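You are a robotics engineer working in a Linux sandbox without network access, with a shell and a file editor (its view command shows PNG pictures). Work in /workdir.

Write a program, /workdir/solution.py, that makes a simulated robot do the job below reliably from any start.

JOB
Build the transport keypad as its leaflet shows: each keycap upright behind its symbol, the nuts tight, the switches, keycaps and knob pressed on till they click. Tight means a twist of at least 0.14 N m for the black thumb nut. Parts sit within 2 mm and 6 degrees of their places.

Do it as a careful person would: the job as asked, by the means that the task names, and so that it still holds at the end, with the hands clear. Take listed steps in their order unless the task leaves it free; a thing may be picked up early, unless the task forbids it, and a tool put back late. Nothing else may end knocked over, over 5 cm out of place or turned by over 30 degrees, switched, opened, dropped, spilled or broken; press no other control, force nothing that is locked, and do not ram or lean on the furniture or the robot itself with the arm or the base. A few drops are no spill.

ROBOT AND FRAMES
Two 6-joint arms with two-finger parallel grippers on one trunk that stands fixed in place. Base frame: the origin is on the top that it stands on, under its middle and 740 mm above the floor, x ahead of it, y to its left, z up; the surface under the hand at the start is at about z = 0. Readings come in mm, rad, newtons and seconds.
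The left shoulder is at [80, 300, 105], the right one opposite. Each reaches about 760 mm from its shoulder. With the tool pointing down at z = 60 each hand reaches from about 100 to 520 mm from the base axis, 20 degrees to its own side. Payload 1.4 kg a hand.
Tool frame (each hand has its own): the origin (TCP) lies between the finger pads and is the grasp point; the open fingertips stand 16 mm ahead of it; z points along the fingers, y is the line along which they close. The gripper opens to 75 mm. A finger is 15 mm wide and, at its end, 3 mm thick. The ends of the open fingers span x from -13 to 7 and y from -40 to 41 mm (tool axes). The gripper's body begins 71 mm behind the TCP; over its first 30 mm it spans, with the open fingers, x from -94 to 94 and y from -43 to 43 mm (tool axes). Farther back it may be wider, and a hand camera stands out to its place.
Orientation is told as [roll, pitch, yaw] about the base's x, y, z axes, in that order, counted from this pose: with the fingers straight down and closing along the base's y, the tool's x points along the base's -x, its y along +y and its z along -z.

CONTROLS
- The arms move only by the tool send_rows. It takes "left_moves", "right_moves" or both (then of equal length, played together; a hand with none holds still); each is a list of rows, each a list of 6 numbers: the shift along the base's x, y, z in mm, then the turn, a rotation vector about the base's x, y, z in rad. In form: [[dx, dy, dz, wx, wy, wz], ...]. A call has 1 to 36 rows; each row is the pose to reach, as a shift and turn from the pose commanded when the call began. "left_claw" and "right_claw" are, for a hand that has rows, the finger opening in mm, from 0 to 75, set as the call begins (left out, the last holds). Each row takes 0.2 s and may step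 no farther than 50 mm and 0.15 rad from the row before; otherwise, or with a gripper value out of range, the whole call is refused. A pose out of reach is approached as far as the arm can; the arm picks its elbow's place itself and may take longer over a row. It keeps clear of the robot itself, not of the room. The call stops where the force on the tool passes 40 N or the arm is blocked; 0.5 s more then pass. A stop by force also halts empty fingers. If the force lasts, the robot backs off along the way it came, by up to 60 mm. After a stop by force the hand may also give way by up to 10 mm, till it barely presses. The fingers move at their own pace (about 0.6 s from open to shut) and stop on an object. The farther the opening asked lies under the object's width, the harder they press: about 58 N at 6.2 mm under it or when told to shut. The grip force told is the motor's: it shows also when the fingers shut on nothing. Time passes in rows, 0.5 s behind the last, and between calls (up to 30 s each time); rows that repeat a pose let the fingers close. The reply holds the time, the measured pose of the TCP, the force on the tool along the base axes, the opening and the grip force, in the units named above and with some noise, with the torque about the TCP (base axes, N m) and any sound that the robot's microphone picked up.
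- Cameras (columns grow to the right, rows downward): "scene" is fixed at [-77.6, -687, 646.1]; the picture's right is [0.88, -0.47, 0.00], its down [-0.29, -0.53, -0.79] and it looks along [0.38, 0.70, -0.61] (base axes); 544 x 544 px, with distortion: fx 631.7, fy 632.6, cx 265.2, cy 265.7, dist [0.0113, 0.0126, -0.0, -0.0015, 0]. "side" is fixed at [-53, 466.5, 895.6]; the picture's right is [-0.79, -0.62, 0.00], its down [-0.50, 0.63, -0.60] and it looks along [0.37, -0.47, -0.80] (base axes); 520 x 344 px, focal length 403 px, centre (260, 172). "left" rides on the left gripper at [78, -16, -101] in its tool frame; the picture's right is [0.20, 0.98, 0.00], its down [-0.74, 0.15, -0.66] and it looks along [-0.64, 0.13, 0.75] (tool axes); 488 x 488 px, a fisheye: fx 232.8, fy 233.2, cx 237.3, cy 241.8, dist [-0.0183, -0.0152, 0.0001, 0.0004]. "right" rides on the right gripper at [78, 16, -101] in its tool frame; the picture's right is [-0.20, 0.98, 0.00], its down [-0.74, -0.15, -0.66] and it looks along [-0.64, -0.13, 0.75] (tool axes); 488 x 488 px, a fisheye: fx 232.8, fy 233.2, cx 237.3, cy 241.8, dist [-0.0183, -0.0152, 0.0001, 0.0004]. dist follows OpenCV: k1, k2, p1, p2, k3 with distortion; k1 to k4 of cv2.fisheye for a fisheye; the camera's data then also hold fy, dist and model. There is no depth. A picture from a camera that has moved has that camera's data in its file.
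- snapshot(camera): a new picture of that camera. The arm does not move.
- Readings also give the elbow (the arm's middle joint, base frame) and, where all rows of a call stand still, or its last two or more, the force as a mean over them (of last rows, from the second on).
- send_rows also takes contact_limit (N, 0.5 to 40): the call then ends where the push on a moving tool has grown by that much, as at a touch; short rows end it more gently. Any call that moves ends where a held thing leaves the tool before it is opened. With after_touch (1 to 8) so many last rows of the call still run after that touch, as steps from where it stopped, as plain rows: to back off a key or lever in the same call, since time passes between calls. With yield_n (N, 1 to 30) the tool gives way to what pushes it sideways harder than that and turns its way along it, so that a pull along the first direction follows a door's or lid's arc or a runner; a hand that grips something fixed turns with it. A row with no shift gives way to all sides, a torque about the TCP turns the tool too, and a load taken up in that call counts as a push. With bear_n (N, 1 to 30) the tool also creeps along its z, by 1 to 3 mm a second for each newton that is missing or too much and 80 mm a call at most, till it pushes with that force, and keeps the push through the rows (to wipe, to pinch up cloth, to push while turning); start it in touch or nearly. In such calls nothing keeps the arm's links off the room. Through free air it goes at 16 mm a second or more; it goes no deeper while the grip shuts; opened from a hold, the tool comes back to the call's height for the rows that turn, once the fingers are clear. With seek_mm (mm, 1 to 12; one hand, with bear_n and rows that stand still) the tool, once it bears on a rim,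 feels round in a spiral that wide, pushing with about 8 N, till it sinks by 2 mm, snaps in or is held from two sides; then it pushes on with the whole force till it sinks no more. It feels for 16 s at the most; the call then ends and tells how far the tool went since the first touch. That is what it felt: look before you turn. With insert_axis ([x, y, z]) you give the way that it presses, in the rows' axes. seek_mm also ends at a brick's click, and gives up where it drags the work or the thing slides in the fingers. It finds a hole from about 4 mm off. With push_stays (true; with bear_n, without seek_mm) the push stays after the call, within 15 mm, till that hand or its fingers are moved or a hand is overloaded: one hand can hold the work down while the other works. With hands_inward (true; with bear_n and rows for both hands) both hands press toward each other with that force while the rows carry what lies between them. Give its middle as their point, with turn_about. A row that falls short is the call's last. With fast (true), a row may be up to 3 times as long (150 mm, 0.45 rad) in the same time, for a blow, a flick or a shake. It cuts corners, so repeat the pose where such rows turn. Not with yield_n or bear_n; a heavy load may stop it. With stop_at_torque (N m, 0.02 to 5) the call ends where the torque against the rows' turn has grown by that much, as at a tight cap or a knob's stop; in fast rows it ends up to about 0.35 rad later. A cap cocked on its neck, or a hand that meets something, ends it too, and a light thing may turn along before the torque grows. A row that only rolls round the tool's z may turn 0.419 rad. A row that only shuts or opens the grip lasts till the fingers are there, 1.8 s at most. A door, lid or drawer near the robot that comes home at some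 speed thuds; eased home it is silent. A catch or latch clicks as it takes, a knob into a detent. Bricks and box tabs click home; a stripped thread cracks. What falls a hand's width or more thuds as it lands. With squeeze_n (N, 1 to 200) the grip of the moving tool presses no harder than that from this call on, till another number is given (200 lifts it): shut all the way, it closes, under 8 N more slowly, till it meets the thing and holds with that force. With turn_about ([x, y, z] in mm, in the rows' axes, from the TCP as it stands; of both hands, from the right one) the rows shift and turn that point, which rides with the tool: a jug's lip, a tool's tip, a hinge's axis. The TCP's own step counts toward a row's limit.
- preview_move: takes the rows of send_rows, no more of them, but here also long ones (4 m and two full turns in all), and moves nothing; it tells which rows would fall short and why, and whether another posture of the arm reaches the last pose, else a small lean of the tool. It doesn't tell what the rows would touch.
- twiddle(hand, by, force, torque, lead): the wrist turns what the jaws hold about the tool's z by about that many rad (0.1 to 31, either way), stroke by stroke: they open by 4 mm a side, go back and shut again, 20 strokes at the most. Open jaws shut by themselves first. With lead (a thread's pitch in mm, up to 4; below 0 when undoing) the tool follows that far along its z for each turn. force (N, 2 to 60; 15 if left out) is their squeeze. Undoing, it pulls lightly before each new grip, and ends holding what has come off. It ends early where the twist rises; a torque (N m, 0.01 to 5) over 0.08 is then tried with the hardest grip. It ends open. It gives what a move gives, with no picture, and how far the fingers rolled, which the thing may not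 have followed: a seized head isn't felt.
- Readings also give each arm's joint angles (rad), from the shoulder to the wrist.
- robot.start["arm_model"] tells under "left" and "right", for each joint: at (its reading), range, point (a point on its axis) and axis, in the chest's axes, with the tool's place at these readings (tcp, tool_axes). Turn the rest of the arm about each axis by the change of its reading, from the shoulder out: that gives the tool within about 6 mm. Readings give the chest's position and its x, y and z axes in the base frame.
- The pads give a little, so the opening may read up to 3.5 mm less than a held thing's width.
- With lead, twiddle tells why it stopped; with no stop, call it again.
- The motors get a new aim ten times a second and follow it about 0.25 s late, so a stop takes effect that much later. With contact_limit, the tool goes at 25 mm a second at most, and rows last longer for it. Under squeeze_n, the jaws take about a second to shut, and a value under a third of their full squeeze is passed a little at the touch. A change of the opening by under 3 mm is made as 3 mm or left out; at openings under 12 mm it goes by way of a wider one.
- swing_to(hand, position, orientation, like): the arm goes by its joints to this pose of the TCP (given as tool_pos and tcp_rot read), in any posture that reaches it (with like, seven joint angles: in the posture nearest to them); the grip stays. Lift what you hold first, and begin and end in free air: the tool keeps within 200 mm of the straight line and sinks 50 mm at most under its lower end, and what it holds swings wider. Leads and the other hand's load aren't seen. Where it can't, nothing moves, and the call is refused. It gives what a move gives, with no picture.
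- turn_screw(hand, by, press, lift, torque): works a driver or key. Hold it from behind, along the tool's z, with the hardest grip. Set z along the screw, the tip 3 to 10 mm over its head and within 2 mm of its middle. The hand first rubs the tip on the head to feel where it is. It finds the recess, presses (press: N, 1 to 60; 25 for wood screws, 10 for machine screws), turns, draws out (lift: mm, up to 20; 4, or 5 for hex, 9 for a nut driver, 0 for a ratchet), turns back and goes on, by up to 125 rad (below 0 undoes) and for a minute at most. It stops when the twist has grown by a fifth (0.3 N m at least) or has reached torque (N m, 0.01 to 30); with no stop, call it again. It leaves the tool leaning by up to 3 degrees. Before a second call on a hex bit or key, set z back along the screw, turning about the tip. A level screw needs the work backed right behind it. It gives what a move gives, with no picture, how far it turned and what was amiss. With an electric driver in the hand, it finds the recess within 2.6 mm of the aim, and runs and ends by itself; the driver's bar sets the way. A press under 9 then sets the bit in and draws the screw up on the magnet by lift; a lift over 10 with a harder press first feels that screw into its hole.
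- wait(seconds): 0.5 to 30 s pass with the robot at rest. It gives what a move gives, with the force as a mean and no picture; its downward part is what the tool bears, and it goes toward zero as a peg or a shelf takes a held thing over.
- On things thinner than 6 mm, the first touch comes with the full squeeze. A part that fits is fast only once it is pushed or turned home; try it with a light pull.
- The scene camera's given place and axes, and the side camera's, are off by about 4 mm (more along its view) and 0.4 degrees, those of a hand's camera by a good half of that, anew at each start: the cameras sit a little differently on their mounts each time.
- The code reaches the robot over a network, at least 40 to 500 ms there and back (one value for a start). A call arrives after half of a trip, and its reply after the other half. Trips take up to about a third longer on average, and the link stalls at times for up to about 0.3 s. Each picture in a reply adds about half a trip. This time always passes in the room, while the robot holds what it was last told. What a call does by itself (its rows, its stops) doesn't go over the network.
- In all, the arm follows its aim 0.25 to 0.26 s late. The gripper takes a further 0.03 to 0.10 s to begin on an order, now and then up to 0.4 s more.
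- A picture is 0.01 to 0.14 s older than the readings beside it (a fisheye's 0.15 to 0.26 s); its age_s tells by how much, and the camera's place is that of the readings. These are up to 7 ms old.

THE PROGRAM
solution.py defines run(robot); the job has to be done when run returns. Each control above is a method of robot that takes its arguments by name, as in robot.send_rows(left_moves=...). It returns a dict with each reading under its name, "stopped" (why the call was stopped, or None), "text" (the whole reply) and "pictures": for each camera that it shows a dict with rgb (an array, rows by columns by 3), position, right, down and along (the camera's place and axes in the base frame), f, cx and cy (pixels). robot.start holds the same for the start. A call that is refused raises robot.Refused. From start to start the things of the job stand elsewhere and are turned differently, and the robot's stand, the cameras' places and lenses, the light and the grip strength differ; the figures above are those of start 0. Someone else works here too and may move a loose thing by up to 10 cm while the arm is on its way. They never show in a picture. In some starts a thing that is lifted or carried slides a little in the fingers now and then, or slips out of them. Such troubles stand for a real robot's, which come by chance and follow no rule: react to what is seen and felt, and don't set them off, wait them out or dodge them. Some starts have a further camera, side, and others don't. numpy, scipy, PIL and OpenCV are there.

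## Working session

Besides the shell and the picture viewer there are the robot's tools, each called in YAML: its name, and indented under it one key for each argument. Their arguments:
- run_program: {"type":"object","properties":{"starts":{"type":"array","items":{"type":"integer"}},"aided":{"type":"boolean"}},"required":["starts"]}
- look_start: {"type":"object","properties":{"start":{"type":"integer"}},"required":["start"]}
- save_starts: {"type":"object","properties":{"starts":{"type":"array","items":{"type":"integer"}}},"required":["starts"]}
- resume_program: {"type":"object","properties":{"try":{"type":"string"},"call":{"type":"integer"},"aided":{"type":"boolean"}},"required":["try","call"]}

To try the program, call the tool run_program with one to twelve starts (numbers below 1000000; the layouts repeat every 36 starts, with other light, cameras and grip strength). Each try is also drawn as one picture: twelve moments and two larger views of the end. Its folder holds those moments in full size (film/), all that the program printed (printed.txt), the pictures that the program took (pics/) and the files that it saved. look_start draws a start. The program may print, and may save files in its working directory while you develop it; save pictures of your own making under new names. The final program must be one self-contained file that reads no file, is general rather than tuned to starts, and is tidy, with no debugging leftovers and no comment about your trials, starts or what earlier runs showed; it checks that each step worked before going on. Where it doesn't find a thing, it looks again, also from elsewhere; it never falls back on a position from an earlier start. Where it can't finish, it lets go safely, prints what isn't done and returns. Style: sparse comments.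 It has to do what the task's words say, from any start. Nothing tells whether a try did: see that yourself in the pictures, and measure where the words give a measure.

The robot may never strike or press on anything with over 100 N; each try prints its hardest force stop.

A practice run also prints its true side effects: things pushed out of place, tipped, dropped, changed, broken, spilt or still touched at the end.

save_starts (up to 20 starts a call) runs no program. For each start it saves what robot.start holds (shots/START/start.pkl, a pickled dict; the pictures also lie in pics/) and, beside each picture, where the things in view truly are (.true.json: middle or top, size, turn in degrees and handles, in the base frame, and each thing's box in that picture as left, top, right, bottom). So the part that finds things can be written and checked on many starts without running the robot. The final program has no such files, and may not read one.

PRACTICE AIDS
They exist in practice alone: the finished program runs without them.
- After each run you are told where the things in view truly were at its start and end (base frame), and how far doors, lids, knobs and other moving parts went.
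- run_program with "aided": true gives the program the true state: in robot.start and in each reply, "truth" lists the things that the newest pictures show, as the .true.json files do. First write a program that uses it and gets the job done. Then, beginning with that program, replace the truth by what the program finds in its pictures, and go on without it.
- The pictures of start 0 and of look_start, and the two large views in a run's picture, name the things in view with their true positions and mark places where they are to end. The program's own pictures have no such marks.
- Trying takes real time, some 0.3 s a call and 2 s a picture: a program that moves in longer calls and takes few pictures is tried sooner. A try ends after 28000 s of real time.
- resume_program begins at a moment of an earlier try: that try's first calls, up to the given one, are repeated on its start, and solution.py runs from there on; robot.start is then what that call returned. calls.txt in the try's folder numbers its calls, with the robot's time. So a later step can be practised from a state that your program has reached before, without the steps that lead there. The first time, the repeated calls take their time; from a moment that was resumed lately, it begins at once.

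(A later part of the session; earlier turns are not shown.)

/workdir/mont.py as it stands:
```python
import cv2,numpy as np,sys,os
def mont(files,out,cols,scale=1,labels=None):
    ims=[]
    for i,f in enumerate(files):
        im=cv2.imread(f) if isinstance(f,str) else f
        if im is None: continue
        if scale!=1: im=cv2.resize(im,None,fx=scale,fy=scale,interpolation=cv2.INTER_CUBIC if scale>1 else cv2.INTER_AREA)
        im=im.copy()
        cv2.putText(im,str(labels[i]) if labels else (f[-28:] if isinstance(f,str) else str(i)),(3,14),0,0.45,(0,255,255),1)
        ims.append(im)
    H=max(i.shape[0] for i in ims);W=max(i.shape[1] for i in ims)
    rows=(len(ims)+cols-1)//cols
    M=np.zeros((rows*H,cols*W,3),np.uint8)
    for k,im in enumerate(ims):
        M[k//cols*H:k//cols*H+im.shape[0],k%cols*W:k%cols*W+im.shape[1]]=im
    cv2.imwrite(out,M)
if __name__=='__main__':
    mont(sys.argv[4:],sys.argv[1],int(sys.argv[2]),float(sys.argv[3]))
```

View /workdir/v/a.png

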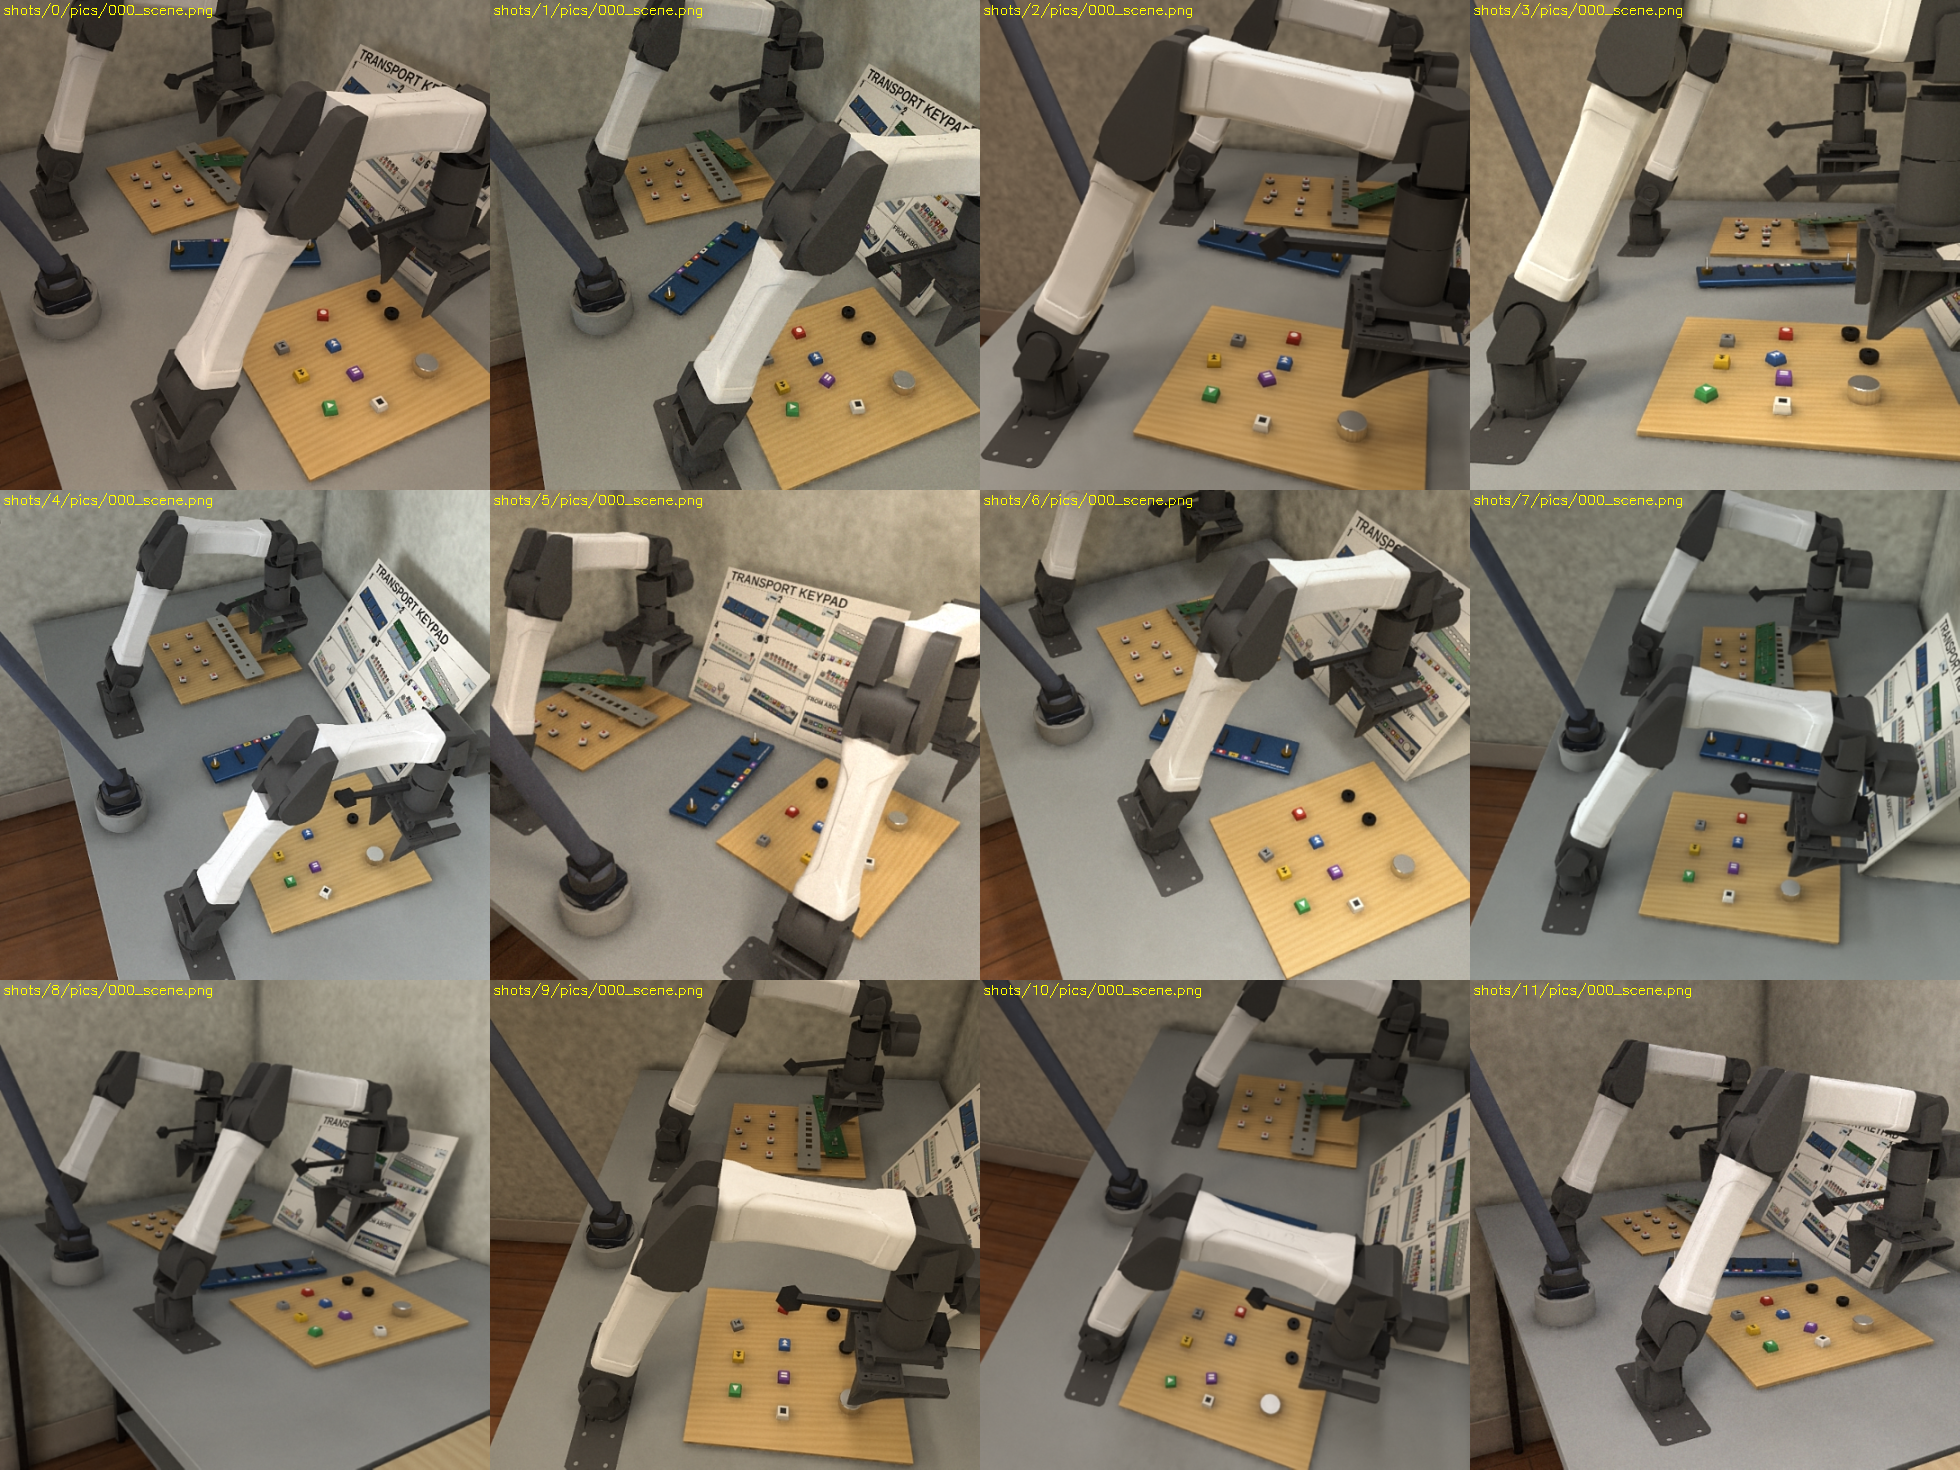

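View /workdir/v/b.png

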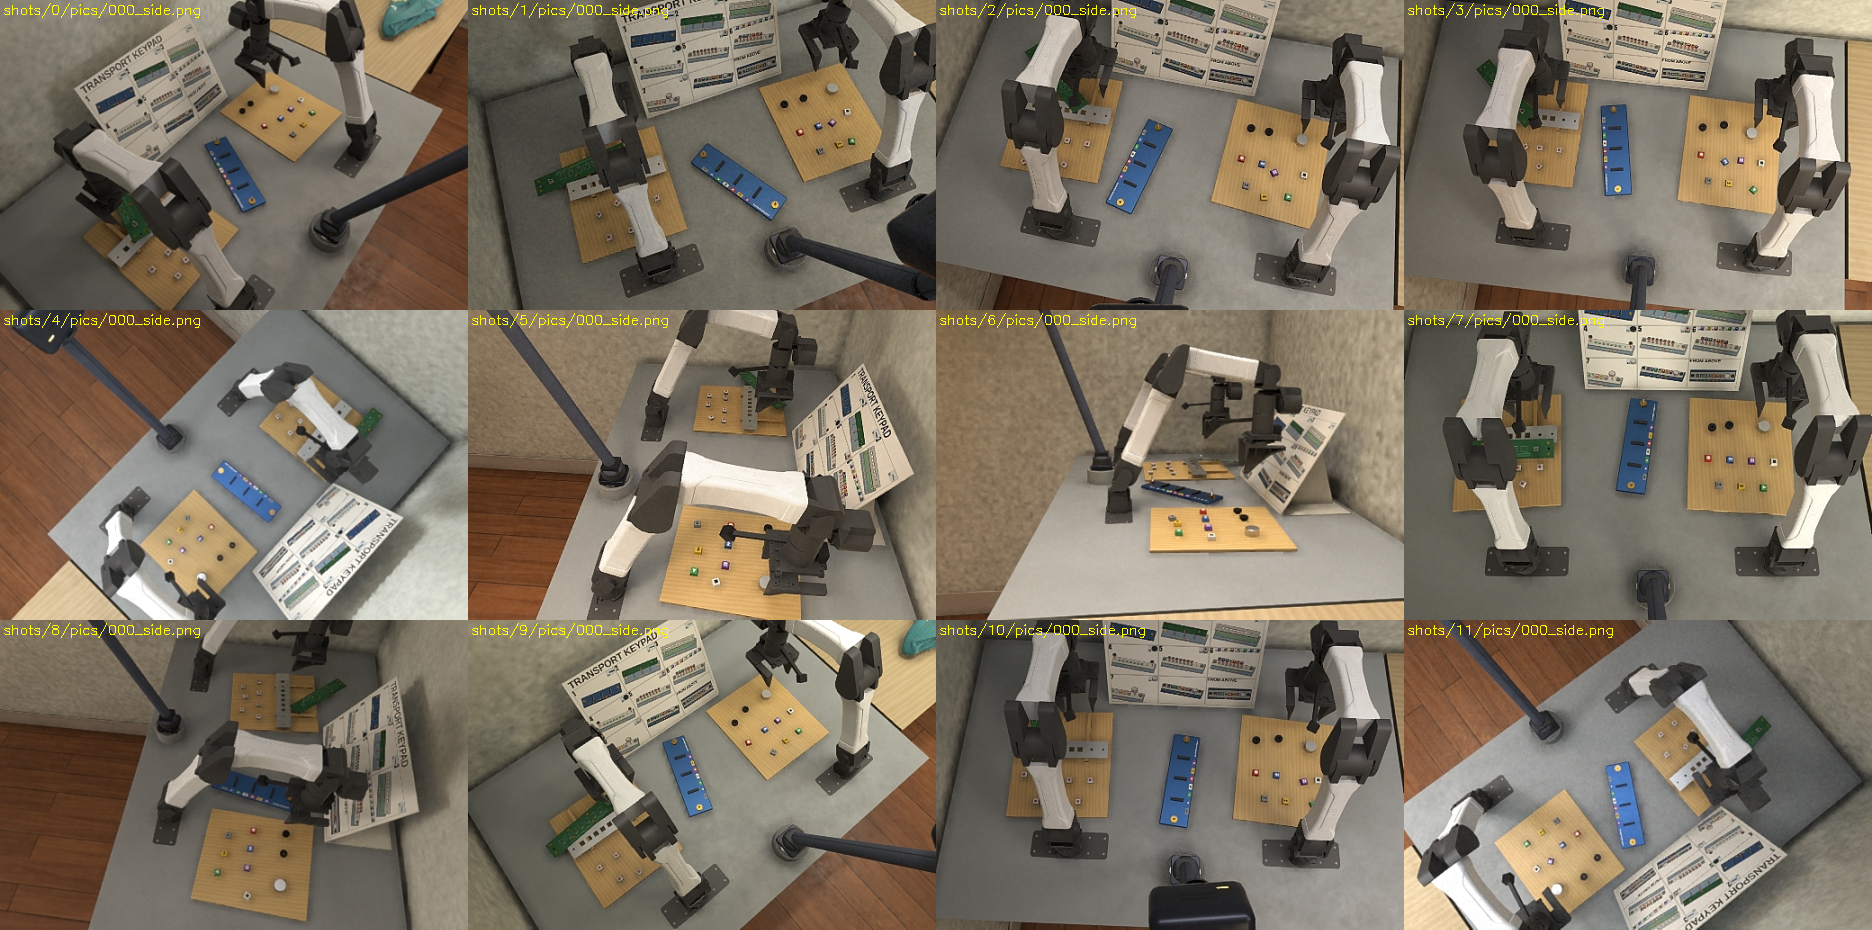

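```bash
cd /workdir; python3 -c "
import json
for s in range(36):
    T={}
    import glob
    best=[]
    for f in glob.glob(f'shots/{s}/pics/*.true.json'):
        t=json.load(open(f))['things']
        if len(t)>len(best): best=t
    o=f'{s:2d} n={len(best)} '
    for t in best:
        if t['name'] in('keypad base','circuit board','switch plate'):
            o+='%s %s y%d t%d z%s | '%(t['name'][:4],[int(a) for a in t['centre']],t['yaw'],t['tilt'],[int(a) for a in t['foot_top_z']])
    print(o, [t['name'].split()[0] for t in best if 'keycap' in t['name'] or 'knob' in t['name']])
"
```

```text
 0 n=16 keyp [314, -1, 20] y154 t0 z[0, 40] | circ [488, 269, 21] y162 t5 z[0, 43] | swit [379, 267, 19] y-90 t0 z[18, 20] |  ['grey', 'blue', 'green', 'white']
 1 n=16 keyp [208, 39, 20] y-148 t0 z[0, 40] | circ [380, 420, 26] y92 t7 z[0, 52] | swit [324, 336, 19] y-92 t0 z[18, 20] |  ['grey', 'blue', 'green', 'white']
 2 n=16 keyp [260, 135, 20] y167 t0 z[0, 40] | circ [467, 428, 28] y50 t1 z[16, 39] | swit [372, 373, 19] y-88 t0 z[18, 20] |  ['grey', 'blue', 'green', 'white']
 3 n=16 keyp [318, 105, 20] y-170 t0 z[0, 40] | circ [450, 441, 26] y-133 t7 z[0, 52] | swit [385, 346, 19] y-90 t0 z[18, 20] |  ['grey', 'blue', 'green', 'white']
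 4 n=16 keyp [320, 48, 20] y-176 t0 z[0, 40] | circ [476, 454, 27] y-86 t0 z[18, 37] | swit [374, 396, 19] y-87 t0 z[18, 20] |  ['grey', 'blue', 'green', 'white']
 5 n=16 keyp [341, 34, 20] y8 t0 z[0, 40] | circ [430, 503, 29] y-58 t2 z[17, 40] | swit [385, 391, 19] y-91 t0 z[18, 20] |  ['grey', 'blue', 'green', 'white']
 6 n=16 keyp [241, -171, 20] y-46 t0 z[0, 40] | circ [451, 203, 25] y179 t11 z[0, 50] | swit [328, 117, 19] y-90 t0 z[18, 20] |  ['grey', 'blue', 'green', 'white']
 7 n=16 keyp [359, 35, 20] y-8 t0 z[0, 40] | circ [338, 379, 26] y-88 t19 z[8, 44] | swit [377, 372, 19] y-87 t0 z[18, 20] |  ['grey', 'blue', 'green', 'white']
 8 n=16 keyp [304, -189, 20] y-12 t0 z[0, 40] | circ [509, 225, 20] y-136 t5 z[0, 39] | swit [377, 185, 19] y-86 t0 z[18, 20] |  ['grey', 'blue', 'green', 'white']
 9 n=16 keyp [356, 99, 20] y-19 t0 z[0, 40] | circ [422, 421, 29] y-85 t2 z[18, 39] | swit [373, 377, 19] y-92 t0 z[18, 20] |  ['grey', 'blue', 'green', 'white']
10 n=16 keyp [249, 18, 20] y-7 t0 z[0, 40] | circ [426, 433, 26] y-161 t13 z[0, 53] | swit [319, 349, 19] y-88 t0 z[18, 20] |  ['grey', 'blue', 'green', 'white']
11 n=16 keyp [340, 48, 20] y-26 t0 z[0, 40] | circ [422, 443, 28] y98 t12 z[0, 56] | swit [379, 333, 19] y-87 t0 z[18, 20] |  ['grey', 'blue', 'green', 'white']
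12 n=16 keyp [290, 132, 20] y-154 t0 z[0, 40] | circ [466, 629, 23] y50 t6 z[0, 47] | swit [378, 516, 19] y-94 t0 z[18, 20] |  ['grey', 'blue', 'green', 'white']
13 n=16 keyp [225, 36, 20] y-18 t0 z[0, 40] | circ [386, 398, 26] y69 t7 z[0, 51] | swit [329, 298, 19] y-88 t0 z[18, 20] |  ['grey', 'blue', 'green', 'white']
14 n=16 keyp [346, 51, 20] y-35 t0 z[0, 40] | circ [413, 473, 29] y-54 t2 z[17, 41] | swit [374, 368, 19] y-89 t0 z[18, 20] |  ['grey', 'blue', 'green', 'white']
15 n=16 keyp [304, 130, 20] y-157 t0 z[0, 40] | circ [401, 593, 29] y86 t0 z[20, 39] | swit [371, 501, 19] y-94 t0 z[18, 20] |  ['grey', 'blue', 'green', 'white']
16 n=16 keyp [306, 25, 20] y-14 t0 z[0, 40] | circ [459, 333, 28] y14 t14 z[0, 55] | swit [374, 284, 19] y-88 t0 z[18, 20] |  ['grey', 'blue', 'green', 'white']
17 n=16 keyp [330, 35, 20] y-15 t0 z[0, 40] | circ [455, 389, 28] y8 t1 z[16, 40] | swit [377, 313, 19] y-87 t0 z[18, 20] |  ['grey', 'blue', 'green', 'white']
18 n=16 keyp [266, 55, 20] y-12 t0 z[0, 40] | circ [416, 381, 29] y115 t1 z[18, 40] | swit [381, 363, 19] y-93 t0 z[18, 20] |  ['grey', 'blue', 'green', 'white']
19 n=16 keyp [309, 23, 20] y175 t0 z[0, 40] | circ [390, 424, 28] y137 t1 z[16, 41] | swit [331, 349, 19] y-89 t0 z[18, 20] |  ['grey', 'blue', 'green', 'white']
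20 n=16 keyp [317, 51, 20] y-171 t0 z[0, 40] | circ [422, 327, 29] y110 t1 z[18, 40] | swit [374, 318, 19] y-90 t0 z[18, 20] |  ['grey', 'blue', 'green', 'white']
21 n=16 keyp [285, -177, 20] y-166 t0 z[0, 40] | circ [423, 174, 26] y-135 t17 z[0, 53] | swit [325, 134, 19] y-87 t0 z[18, 20] |  ['grey', 'blue', 'green', 'white']
22 n=16 keyp [346, 87, 20] y-139 t0 z[0, 40] | circ [355, 500, 28] y96 t8 z[0, 57] | swit [378, 366, 19] y-89 t0 z[18, 20] |  ['grey', 'blue', 'green', 'white']
23 n=16 keyp [220, 62, 20] y-28 t0 z[0, 40] | circ [460, 466, 26] y29 t7 z[0, 51] | swit [335, 387, 19] y-89 t0 z[18, 20] |  ['blue', 'green', 'white', 'red']
24 n=16 keyp [287, 50, 20] y-22 t0 z[0, 40] | circ [511, 434, 24] y-45 t7 z[0, 49] | swit [380, 389, 19] y-90 t0 z[18, 20] |  ['grey', 'blue', 'green', 'white']
25 n=16 keyp [395, 69, 20] y-60 t0 z[0, 40] | circ [433, 389, 29] y66 t2 z[17, 40] | swit [378, 356, 19] y-91 t0 z[18, 20] |  ['grey', 'blue', 'green', 'white']
26 n=16 keyp [364, 35, 20] y-176 t0 z[0, 40] | circ [504, 418, 25] y8 t11 z[0, 50] | swit [379, 338, 19] y-94 t0 z[18, 20] |  ['grey', 'blue', 'green', 'white']
27 n=16 keyp [324, -175, 20] y176 t0 z[0, 40] | circ [415, 216, 29] y113 t2 z[18, 40] | swit [380, 162, 19] y-88 t0 z[18, 20] |  ['grey', 'blue', 'green', 'white']
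28 n=16 keyp [330, 42, 20] y-29 t0 z[0, 40] | circ [386, 475, 29] y-75 t0 z[20, 39] | swit [376, 373, 19] y-89 t0 z[18, 20] |  ['grey', 'blue', 'green', 'white']
29 n=16 keyp [260, 88, 20] y158 t0 z[0, 40] | circ [484, 438, 24] y-165 t10 z[0, 49] | swit [373, 385, 19] y-78 t0 z[18, 20] |  ['grey', 'blue', 'green', 'white']
30 n=16 keyp [256, 24, 20] y-6 t0 z[0, 40] | circ [483, 430, 27] y-95 t0 z[18, 37] | swit [380, 369, 19] y-88 t0 z[18, 20] |  ['grey', 'blue', 'green', 'white']
31 n=16 keyp [239, 92, 20] y140 t0 z[0, 40] | circ [416, 475, 23] y178 t6 z[0, 45] | swit [323, 366, 19] y-91 t0 z[18, 20] |  ['grey', 'blue', 'green', 'white']
32 n=16 keyp [298, 81, 20] y13 t0 z[0, 40] | circ [446, 415, 28] y173 t1 z[16, 41] | swit [380, 336, 19] y-89 t0 z[18, 20] |  ['grey', 'blue', 'green', 'white']
33 n=16 keyp [258, -149, 20] y174 t0 z[0, 40] | circ [503, 213, 25] y-48 t7 z[0, 49] | swit [379, 167, 19] y-90 t0 z[18, 20] |  ['grey', 'blue', 'green', 'white']
34 n=16 keyp [324, 89, 20] y14 t0 z[0, 40] | circ [472, 422, 26] y3 t11 z[0, 52] | swit [376, 385, 19] y-93 t0 z[18, 20] |  ['grey', 'blue', 'green', 'white']
35 n=16 keyp [338, 67, 20] y-175 t0 z[0, 40] | circ [500, 355, 21] y164 t5 z[0, 42] | swit [379, 367, 19] y-90 t0 z[18, 20] |  ['grey', 'blue', 'green', 'white']
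```

```bash
cd /workdir; cat > solution.py <<'E'
import numpy as np, pickle
from scipy.spatial.transform import Rotation as Rot
R0=np.diag([-1.,1,-1])
def rot(rpy): return Rot.from_euler('xyz',rpy).as_matrix()@R0
def run(robot):
    st=robot.start
    cmd={h:[np.array(st[h+'_tool_pos']),rot(st[h+'_tcp_rot'])] for h in('left','right')}
    def go(h,p,rpy):
        p=np.array(p,float);R=rot(rpy)
        d=p-cmd[h][0];w=Rot.from_matrix(R@cmd[h][1].T).as_rotvec()
        n=int(max(np.linalg.norm(d)/30,np.linalg.norm(w)/0.12))+1
        rows=[list(np.r_[d,w]*(i+1)/n) for i in range(n)]
        r=robot.send_rows(**{h+'_moves':rows+[rows[-1]]})
        cmd[h]=[p,R]
        print(r['text'], list(r['pictures']))
        return r
    go('right',[300,-250,250],[0,0,0])
    for p,rpy in [([330,60,260],[0,-0.9,0]),([400,60,260],[0,-1.2,0]),([440,60,260],[0,-1.4,0]),([440,-20,240],[0,-1.4,0]),([440,140,240],[0,-1.4,0])]:
        go('right',p,rpy)
        s=robot.snapshot(camera='right')
        print(s.keys(), s['text'])
E
python3 -c "
import cv2
im=cv2.imread('shots/5/pics/000_scene.png')[70:300,220:480]
cv2.imwrite('v/a.png',cv2.resize(im,None,fx=5,fy=5,interpolation=cv2.INTER_CUBIC))
"; cat shots/5/pics/000_scene.json;  python3 mont.py v/b.png 4 0.9 shots/{12..35}/pics/000_side.png
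```

```text
{"position": [-330.1, -485.8, 664.9], "right": [0.6072, -0.7945, 0.0], "down": [-0.4344, -0.332, -0.8373], "along": [0.6652, 0.5085, -0.5467], "f": 651.9, "cx": 265.2, "cy": 265.7, "fy": 652.9, "dist": [0.0113, 0.0126, -0.0, -0.0015, 0], "model": "radial", "age_s": 0.051}
```

View /workdir/v/a.png

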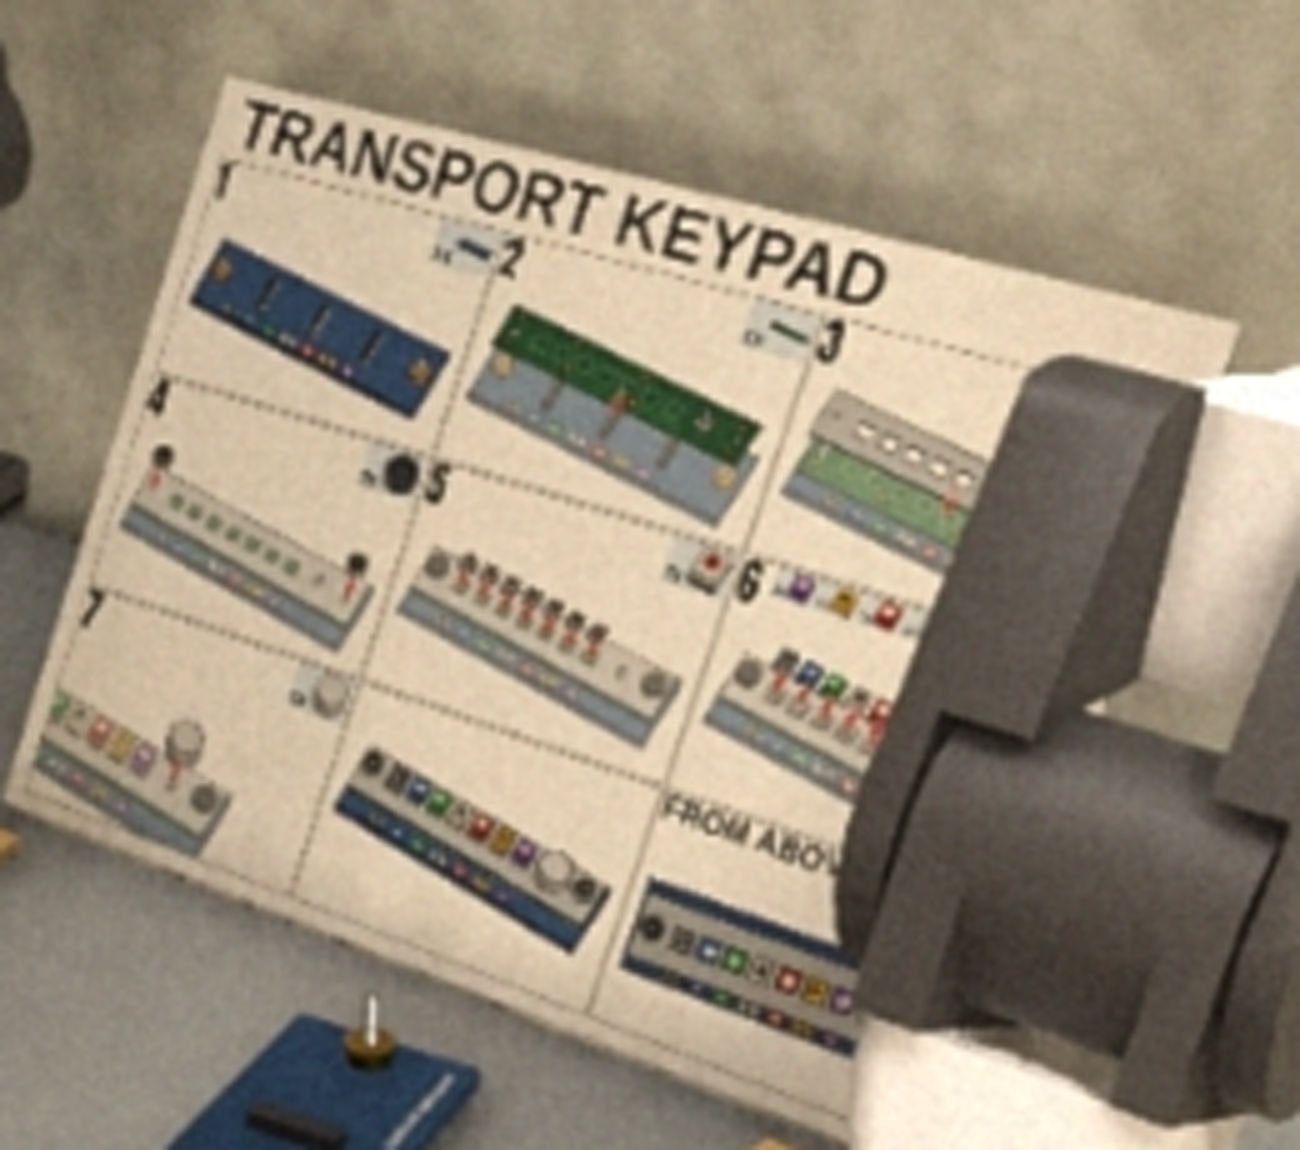

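View /workdir/v/b.png

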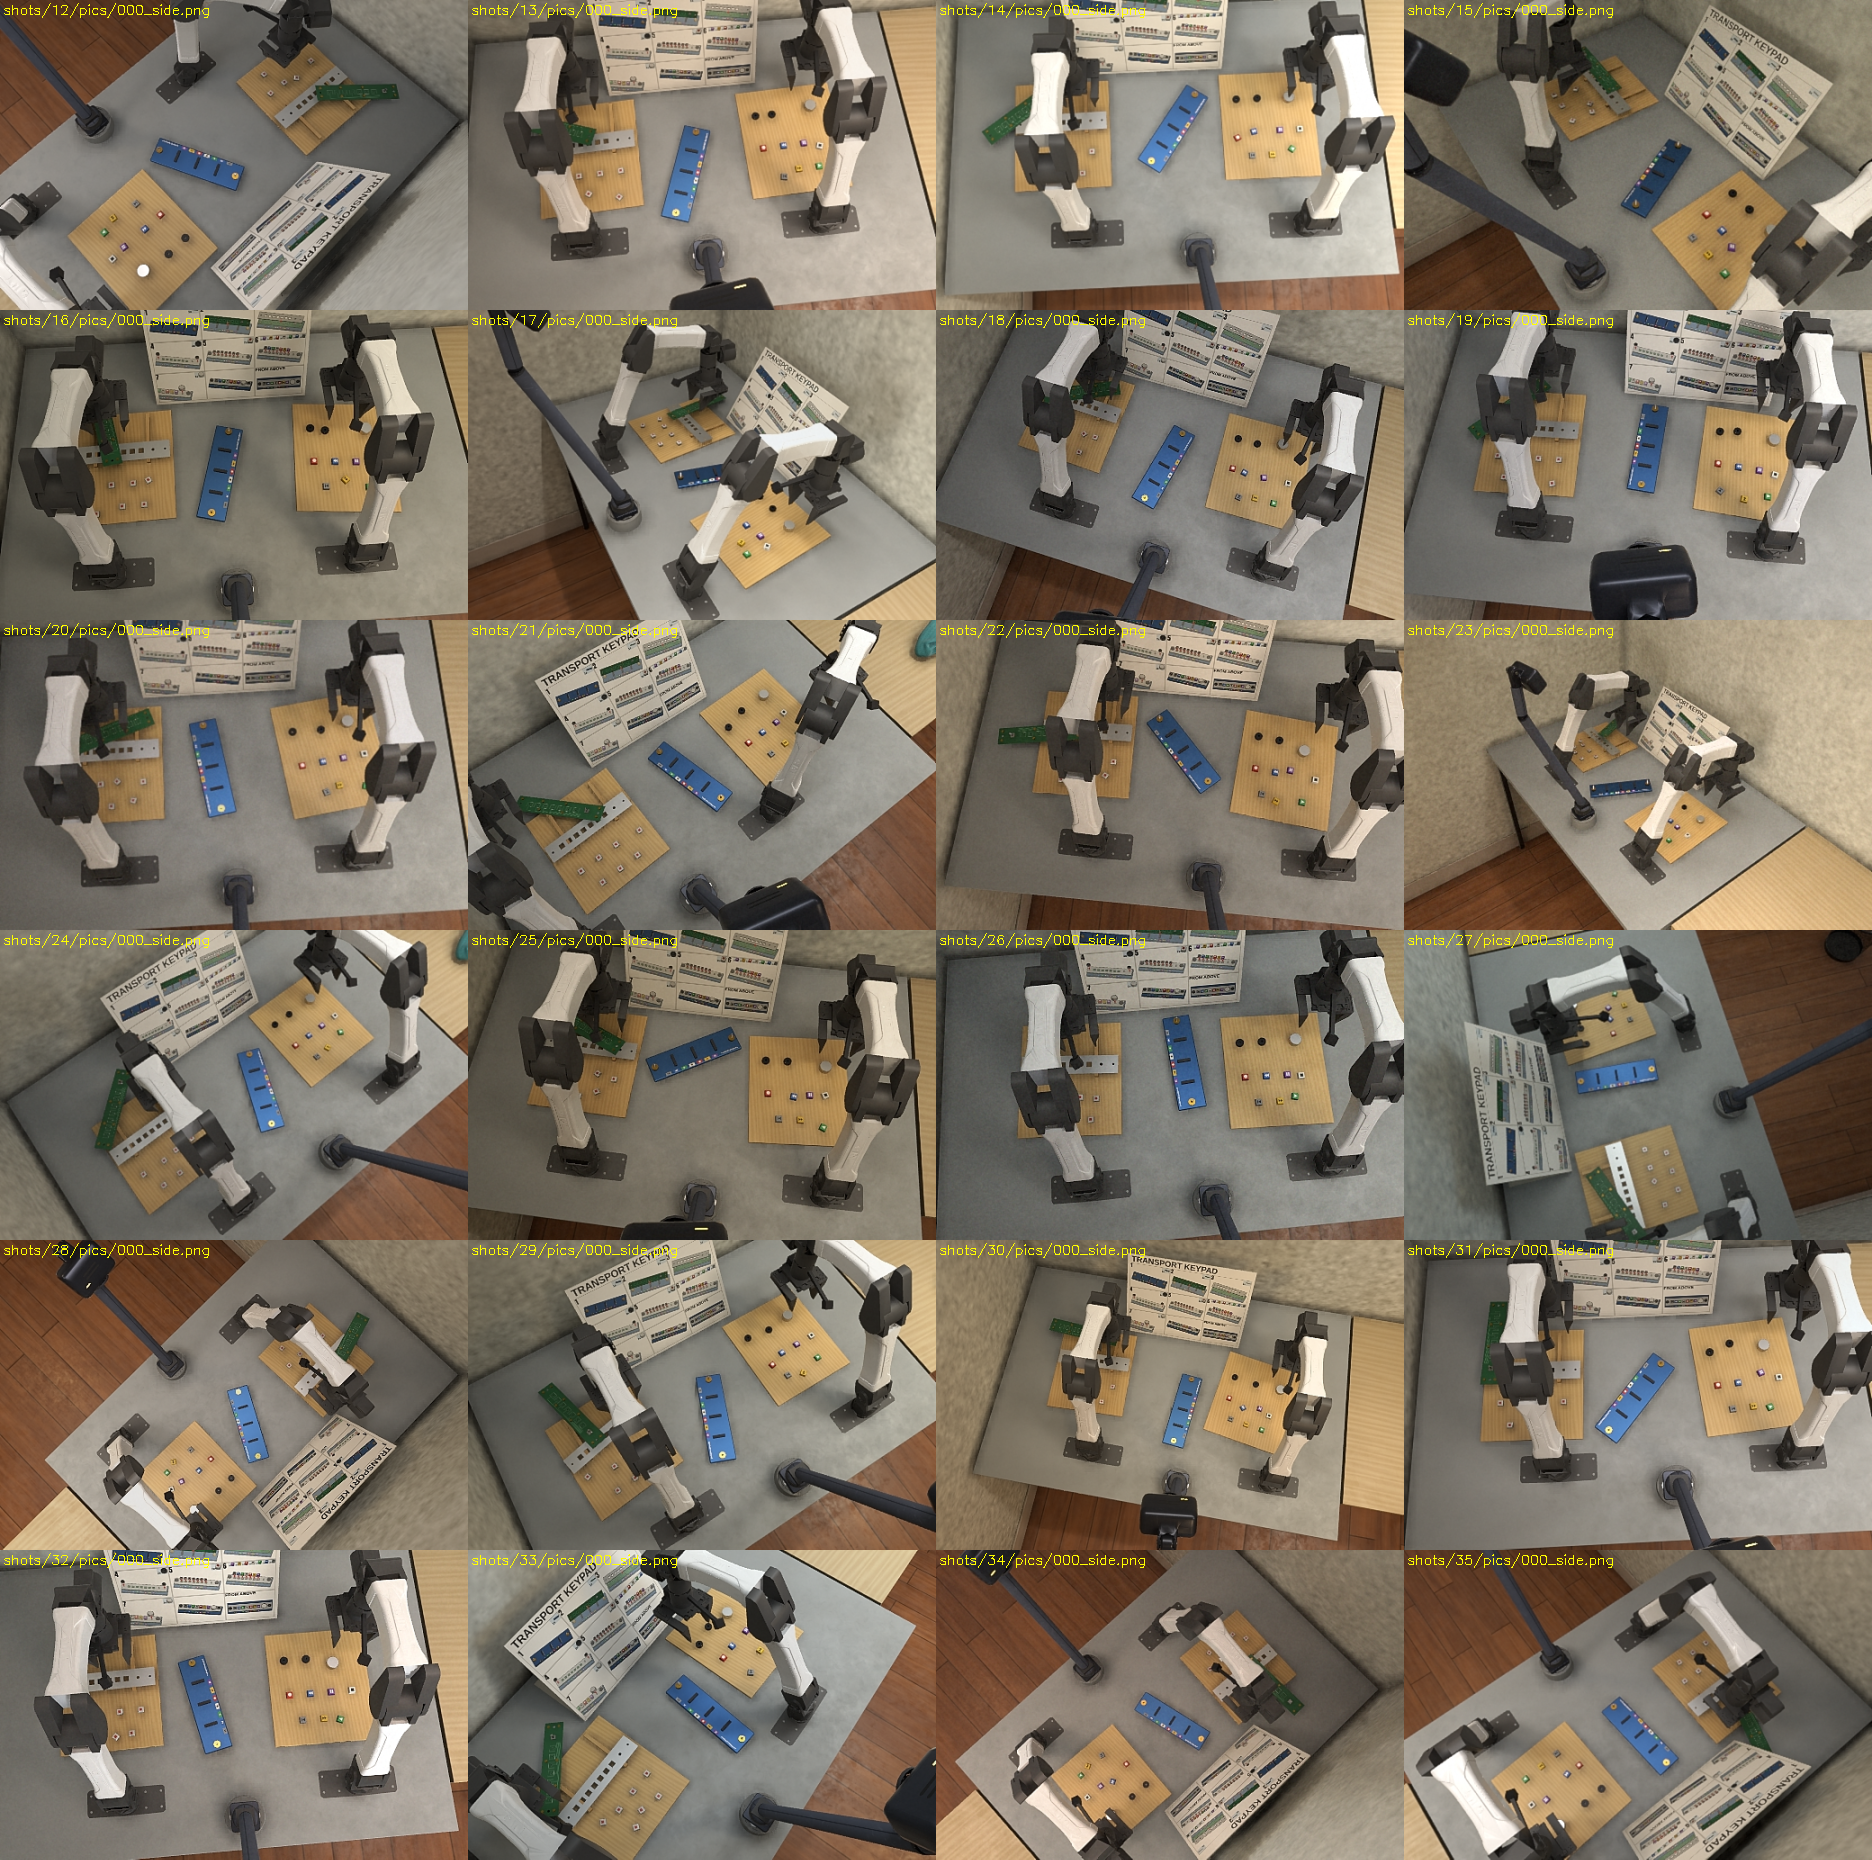

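```bash
cd /workdir; cat > solution.py <<'E'
import numpy as np, pickle
from scipy.spatial.transform import Rotation as Rot
R0=np.diag([-1.,1,-1])
def rot(rpy): return Rot.from_euler('xyz',rpy).as_matrix()@R0
def run(robot):
    st=robot.start
    print(st.get('truth'))
    cmd={h:[np.array(st[h+'_tool_pos']),rot(st[h+'_tcp_rot'])] for h in('left','right')}
    def go(h,p,rpy):
        p=np.array(p,float);R=rot(rpy)
        d=p-cmd[h][0];w=Rot.from_matrix(R@cmd[h][1].T).as_rotvec()
        n=int(max(np.linalg.norm(d)/30,np.linalg.norm(w)/0.12))+1
        rows=[list(np.r_[d,w]*(i+1)/n) for i in range(n)]
        r=robot.send_rows(**{h+'_moves':rows+[rows[-1]]})
        cmd[h]=[p,R]
        print(p,rpy,r['time'],r[h+'_tool_pos'],r[h+'_tcp_rot'],r[h+'_force'],r['stopped'], list(r['pictures']))
        return r
    go('right',[300,-250,250],[0,0,0])
    for p,rpy in [([380,0,260],[0,-0.7,0]),([480,0,330],[0,-0.9,0]),([500,100,330],[0,-0.9,0]),([500,-100,330],[0,-0.9,0]),([470,-100,200],[0,-0.7,0]),([470,0,200],[0,-0.7,0]),([470,100,200],[0,-0.7,0]),([350,0,150],[0,0,0]),([360,-20,60],[0,0,0]),([420,-50,60],[0,0,0]),([300,10,60],[0,0,0])]:
        r=go('right',p,rpy)
        s=robot.snapshot(camera='right')
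    print(s.keys(), s['text'], r['text'])
    print(s.get('truth'))
    go('right',[300,-250,150],[0,0,0])
    for p in [[330,-260,60],[440,-260,60],[400,-350,60]]:
        r=go('right',p,[0,0,0])
        s=robot.snapshot(camera='right')
    print(s.get('truth'))
    for p in [[430,270,90],[500,270,90],[400,200,70],[310,240,60]]:
        r=go('left',p,[0,0,0])
        s=robot.snapshot(camera='left')
E
```

```text
(no output)
```

run_program:
  starts: [0]
  aided: true

```text
start 0: the program ran to its end; ended at 37 s after 38 calls; force stops 1, the hardest at 40 N; side effects: pad right is still touched; pad jog is still touched; picture: runs/004_start0/film.png
truly, at the start (base frame, mm): keypad base middle [314.0, -1.0, 20.0], turned 154.0 degrees; circuit board middle [488.0, 269.0, 21.0], turned 162.0 degrees; switch plate middle [379.0, 267.0, 19.0], turned -90.0 degrees; black thumb nut middle [437.0, -205.0, 15.0], turned 101.0 degrees; black thumb nut middle [436.0, -249.0, 15.0], turned 99.0 degrees; key switch middle [291.0, 351.0, 16.0], turned -90.0 degrees; key switch middle [291.0, 295.0, 16.0], turned -90.0 degrees; key switch middle [291.0, 239.0, 16.0], turned -90.0 degrees; key switch middle [291.0, 183.0, 16.0], turned -90.0 degrees; key switch middle [231.0, 323.0, 16.0], turned -90.0 degrees; key switch middle [242.0, 282.0, 16.0], turned 165.0 degrees; key switch middle [231.0, 211.0, 16.0], turned -90.0 degrees; grey keycap middle [252.0, -225.0, 13.0], turned -94.0 degrees; blue keycap middle [320.0, -257.0, 13.0], turned -94.0 degrees; green keycap middle [252.0, -343.0, 13.0], turned -21.0 degrees; white keycap middle [312.0, -369.0, 13.0], turned -94.0 degrees
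truly, at the end (base frame, mm): keypad base middle [314.0, -1.0, 20.0], turned 154.0 degrees; circuit board middle [488.0, 269.0, 21.0], turned 162.0 degrees; switch plate middle [379.0, 267.0, 19.0], turned -90.0 degrees; black thumb nut middle [428.0, -299.0, 15.0], turned 97.0 degrees; black thumb nut middle [423.0, -343.0, 15.0], turned 94.0 degrees; key switch middle [291.0, 351.0, 16.0], turned -90.0 degrees; key switch middle [291.0, 295.0, 16.0], turned -90.0 degrees; key switch middle [291.0, 239.0, 16.0], turned -90.0 degrees; key switch middle [291.0, 183.0, 16.0], turned -90.0 degrees; key switch middle [231.0, 323.0, 16.0], turned -90.0 degrees; key switch middle [242.0, 282.0, 16.0], turned 165.0 degrees; key switch middle [231.0, 211.0, 16.0], turned -90.0 degrees; grey keycap middle [242.0, -302.0, 13.0], turned -100.0 degrees; blue keycap middle [306.0, -342.0, 13.0], turned -99.0 degrees; green keycap middle [232.0, -420.0, 13.0], turned -26.0 degrees; white keycap middle [290.0, -452.0, 13.0], turned -99.0 degrees
op_z': [0.0, 40.0]}, {'name': 'circuit board', 'centre': [488.0, 269.0, 21.0], 'size': [256.0, 50.0, 19.0], 'yaw': 162.0, 'tilt': 5, 'foot_top_z': [0.0, 43.0]}, {'name': 'switch plate', 'centre': [379.0, 267.0, 19.0], 'size': [256.0, 50.0, 2.0], 'yaw': -90.0, 'tilt': 0, 'foot_top_z': [18.0, 20.0]}, {'name': 'black thumb nut', 'centre': [428.0, -299.0, 15.0], 'size': [22.0, 22.0, 13.0], 'yaw': 97.0, 'tilt': 0, 'foot_top_z': [8.0, 21.0]}, {'name': 'black thumb nut', 'centre': [423.0, -343.0, 15.0], 'size': [22.0, 22.0, 13.0], 'yaw': 94.0, 'tilt': 0, 'foot_top_z': [8.0, 21.0]}, {'name': 'key switch', 'centre': [291.0, 351.0, 16.0], 'size': [16.0, 16.0, 15.0], 'yaw': -90.0, 'tilt': 0, 'foot_top_z': [8.0, 23.0]}, {'name': 'key switch', 'centre':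 [291.0, 295.0, 16.0], 'size': [16.0, 16.0, 15.0], 'yaw': -90.0, 'tilt': 0, 'foot_top_z': [8.0, 23.0]}, {'name': 'key switch', 'centre': [291.0, 239.0, 16.0], 'size': [16.0, 16.0, 15.0], 'yaw': -90.0, 'tilt': 0, 'foot_top_z': [8.0, 23.0]}, {'name': 'key switch', 'centre': [291.0, 183.0, 16.0], 'size': [16.0, 16.0, 15.0], 'yaw': -90.0, 'tilt': 0, 'foot_top_z': [8.0, 23.0]}, {'name': 'key switch', 'centre': [231.0, 323.0, 16.0], 'size': [16.0, 16.0, 15.0], 'yaw': -90.0, 'tilt': 0, 'foot_top_z': [8.0, 23.0]}, {'name': 'key switch', 'centre': [242.0, 282.0, 16.0], 'size': [16.0, 16.0, 15.0], 'yaw': 165.0, 'tilt': 0, 'foot_top_z': [8.0, 23.0]}, {'name': 'key switch', 'centre': [231.0, 211.0, 16.0], 'size': [16.0, 16.0, 15.0], 'yaw': -90.0, 'tilt': 0, 'foot_top_z': [8.0, 23.0]}, {'name': 'grey keycap', 'centre': [242.0, -302.0, 13.0], 'size': [18.0, 18.0, 10.0], 'yaw': -100.0, 'tilt': 0, 'foot_top_z': [8.0, 19.0]}, {'name': 'blue keycap', 'centre': [306.0, -342.0, 13.0], 'size': [18.0, 18.0, 10.0], 'yaw': -99.0, 'tilt': 0, 'foot_top_z': [8.0, 19.0]}, {'name': 'green keycap', 'centre': [232.0, -420.0, 13.0], 'size': [18.0, 18.0, 10.0], 'yaw': -26.0, 'tilt': 0, 'foot_top_z': [8.0, 19.0]}, {'name': 'white keycap', 'centre': [290.0, -452.0, 13.0], 'size': [18.0, 18.0, 10.0], 'yaw': -99.0, 'tilt': 0, 'foot_top_z': [8.0, 19.0]}]
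[430. 270.  90.] [0, 0, 0] 31.5 [426.3, 271.0, 90.8] [-0.007, 0.005, -0.002] [-2.2, -0.3, -0.4] None []
[500. 270.  90.] [0, 0, 0] 32.8 [483.0, 269.6, 90.6] [-0.006, -0.014, 0.002] [-5.1, 0.3, -2.0] None []
[400. 200.  70.] [0, 0, 0] 34.8 [382.4, 199.2, 66.9] [-0.007, 0.003, -0.002] [1.3, -1.2, 0.3] None []
[310. 240.  60.] [0, 0, 0] 36.5 [291.8, 237.1, 57.2] [-0.007, 0.002, 0.003] [1.5, -1.1, -0.1] None []
```

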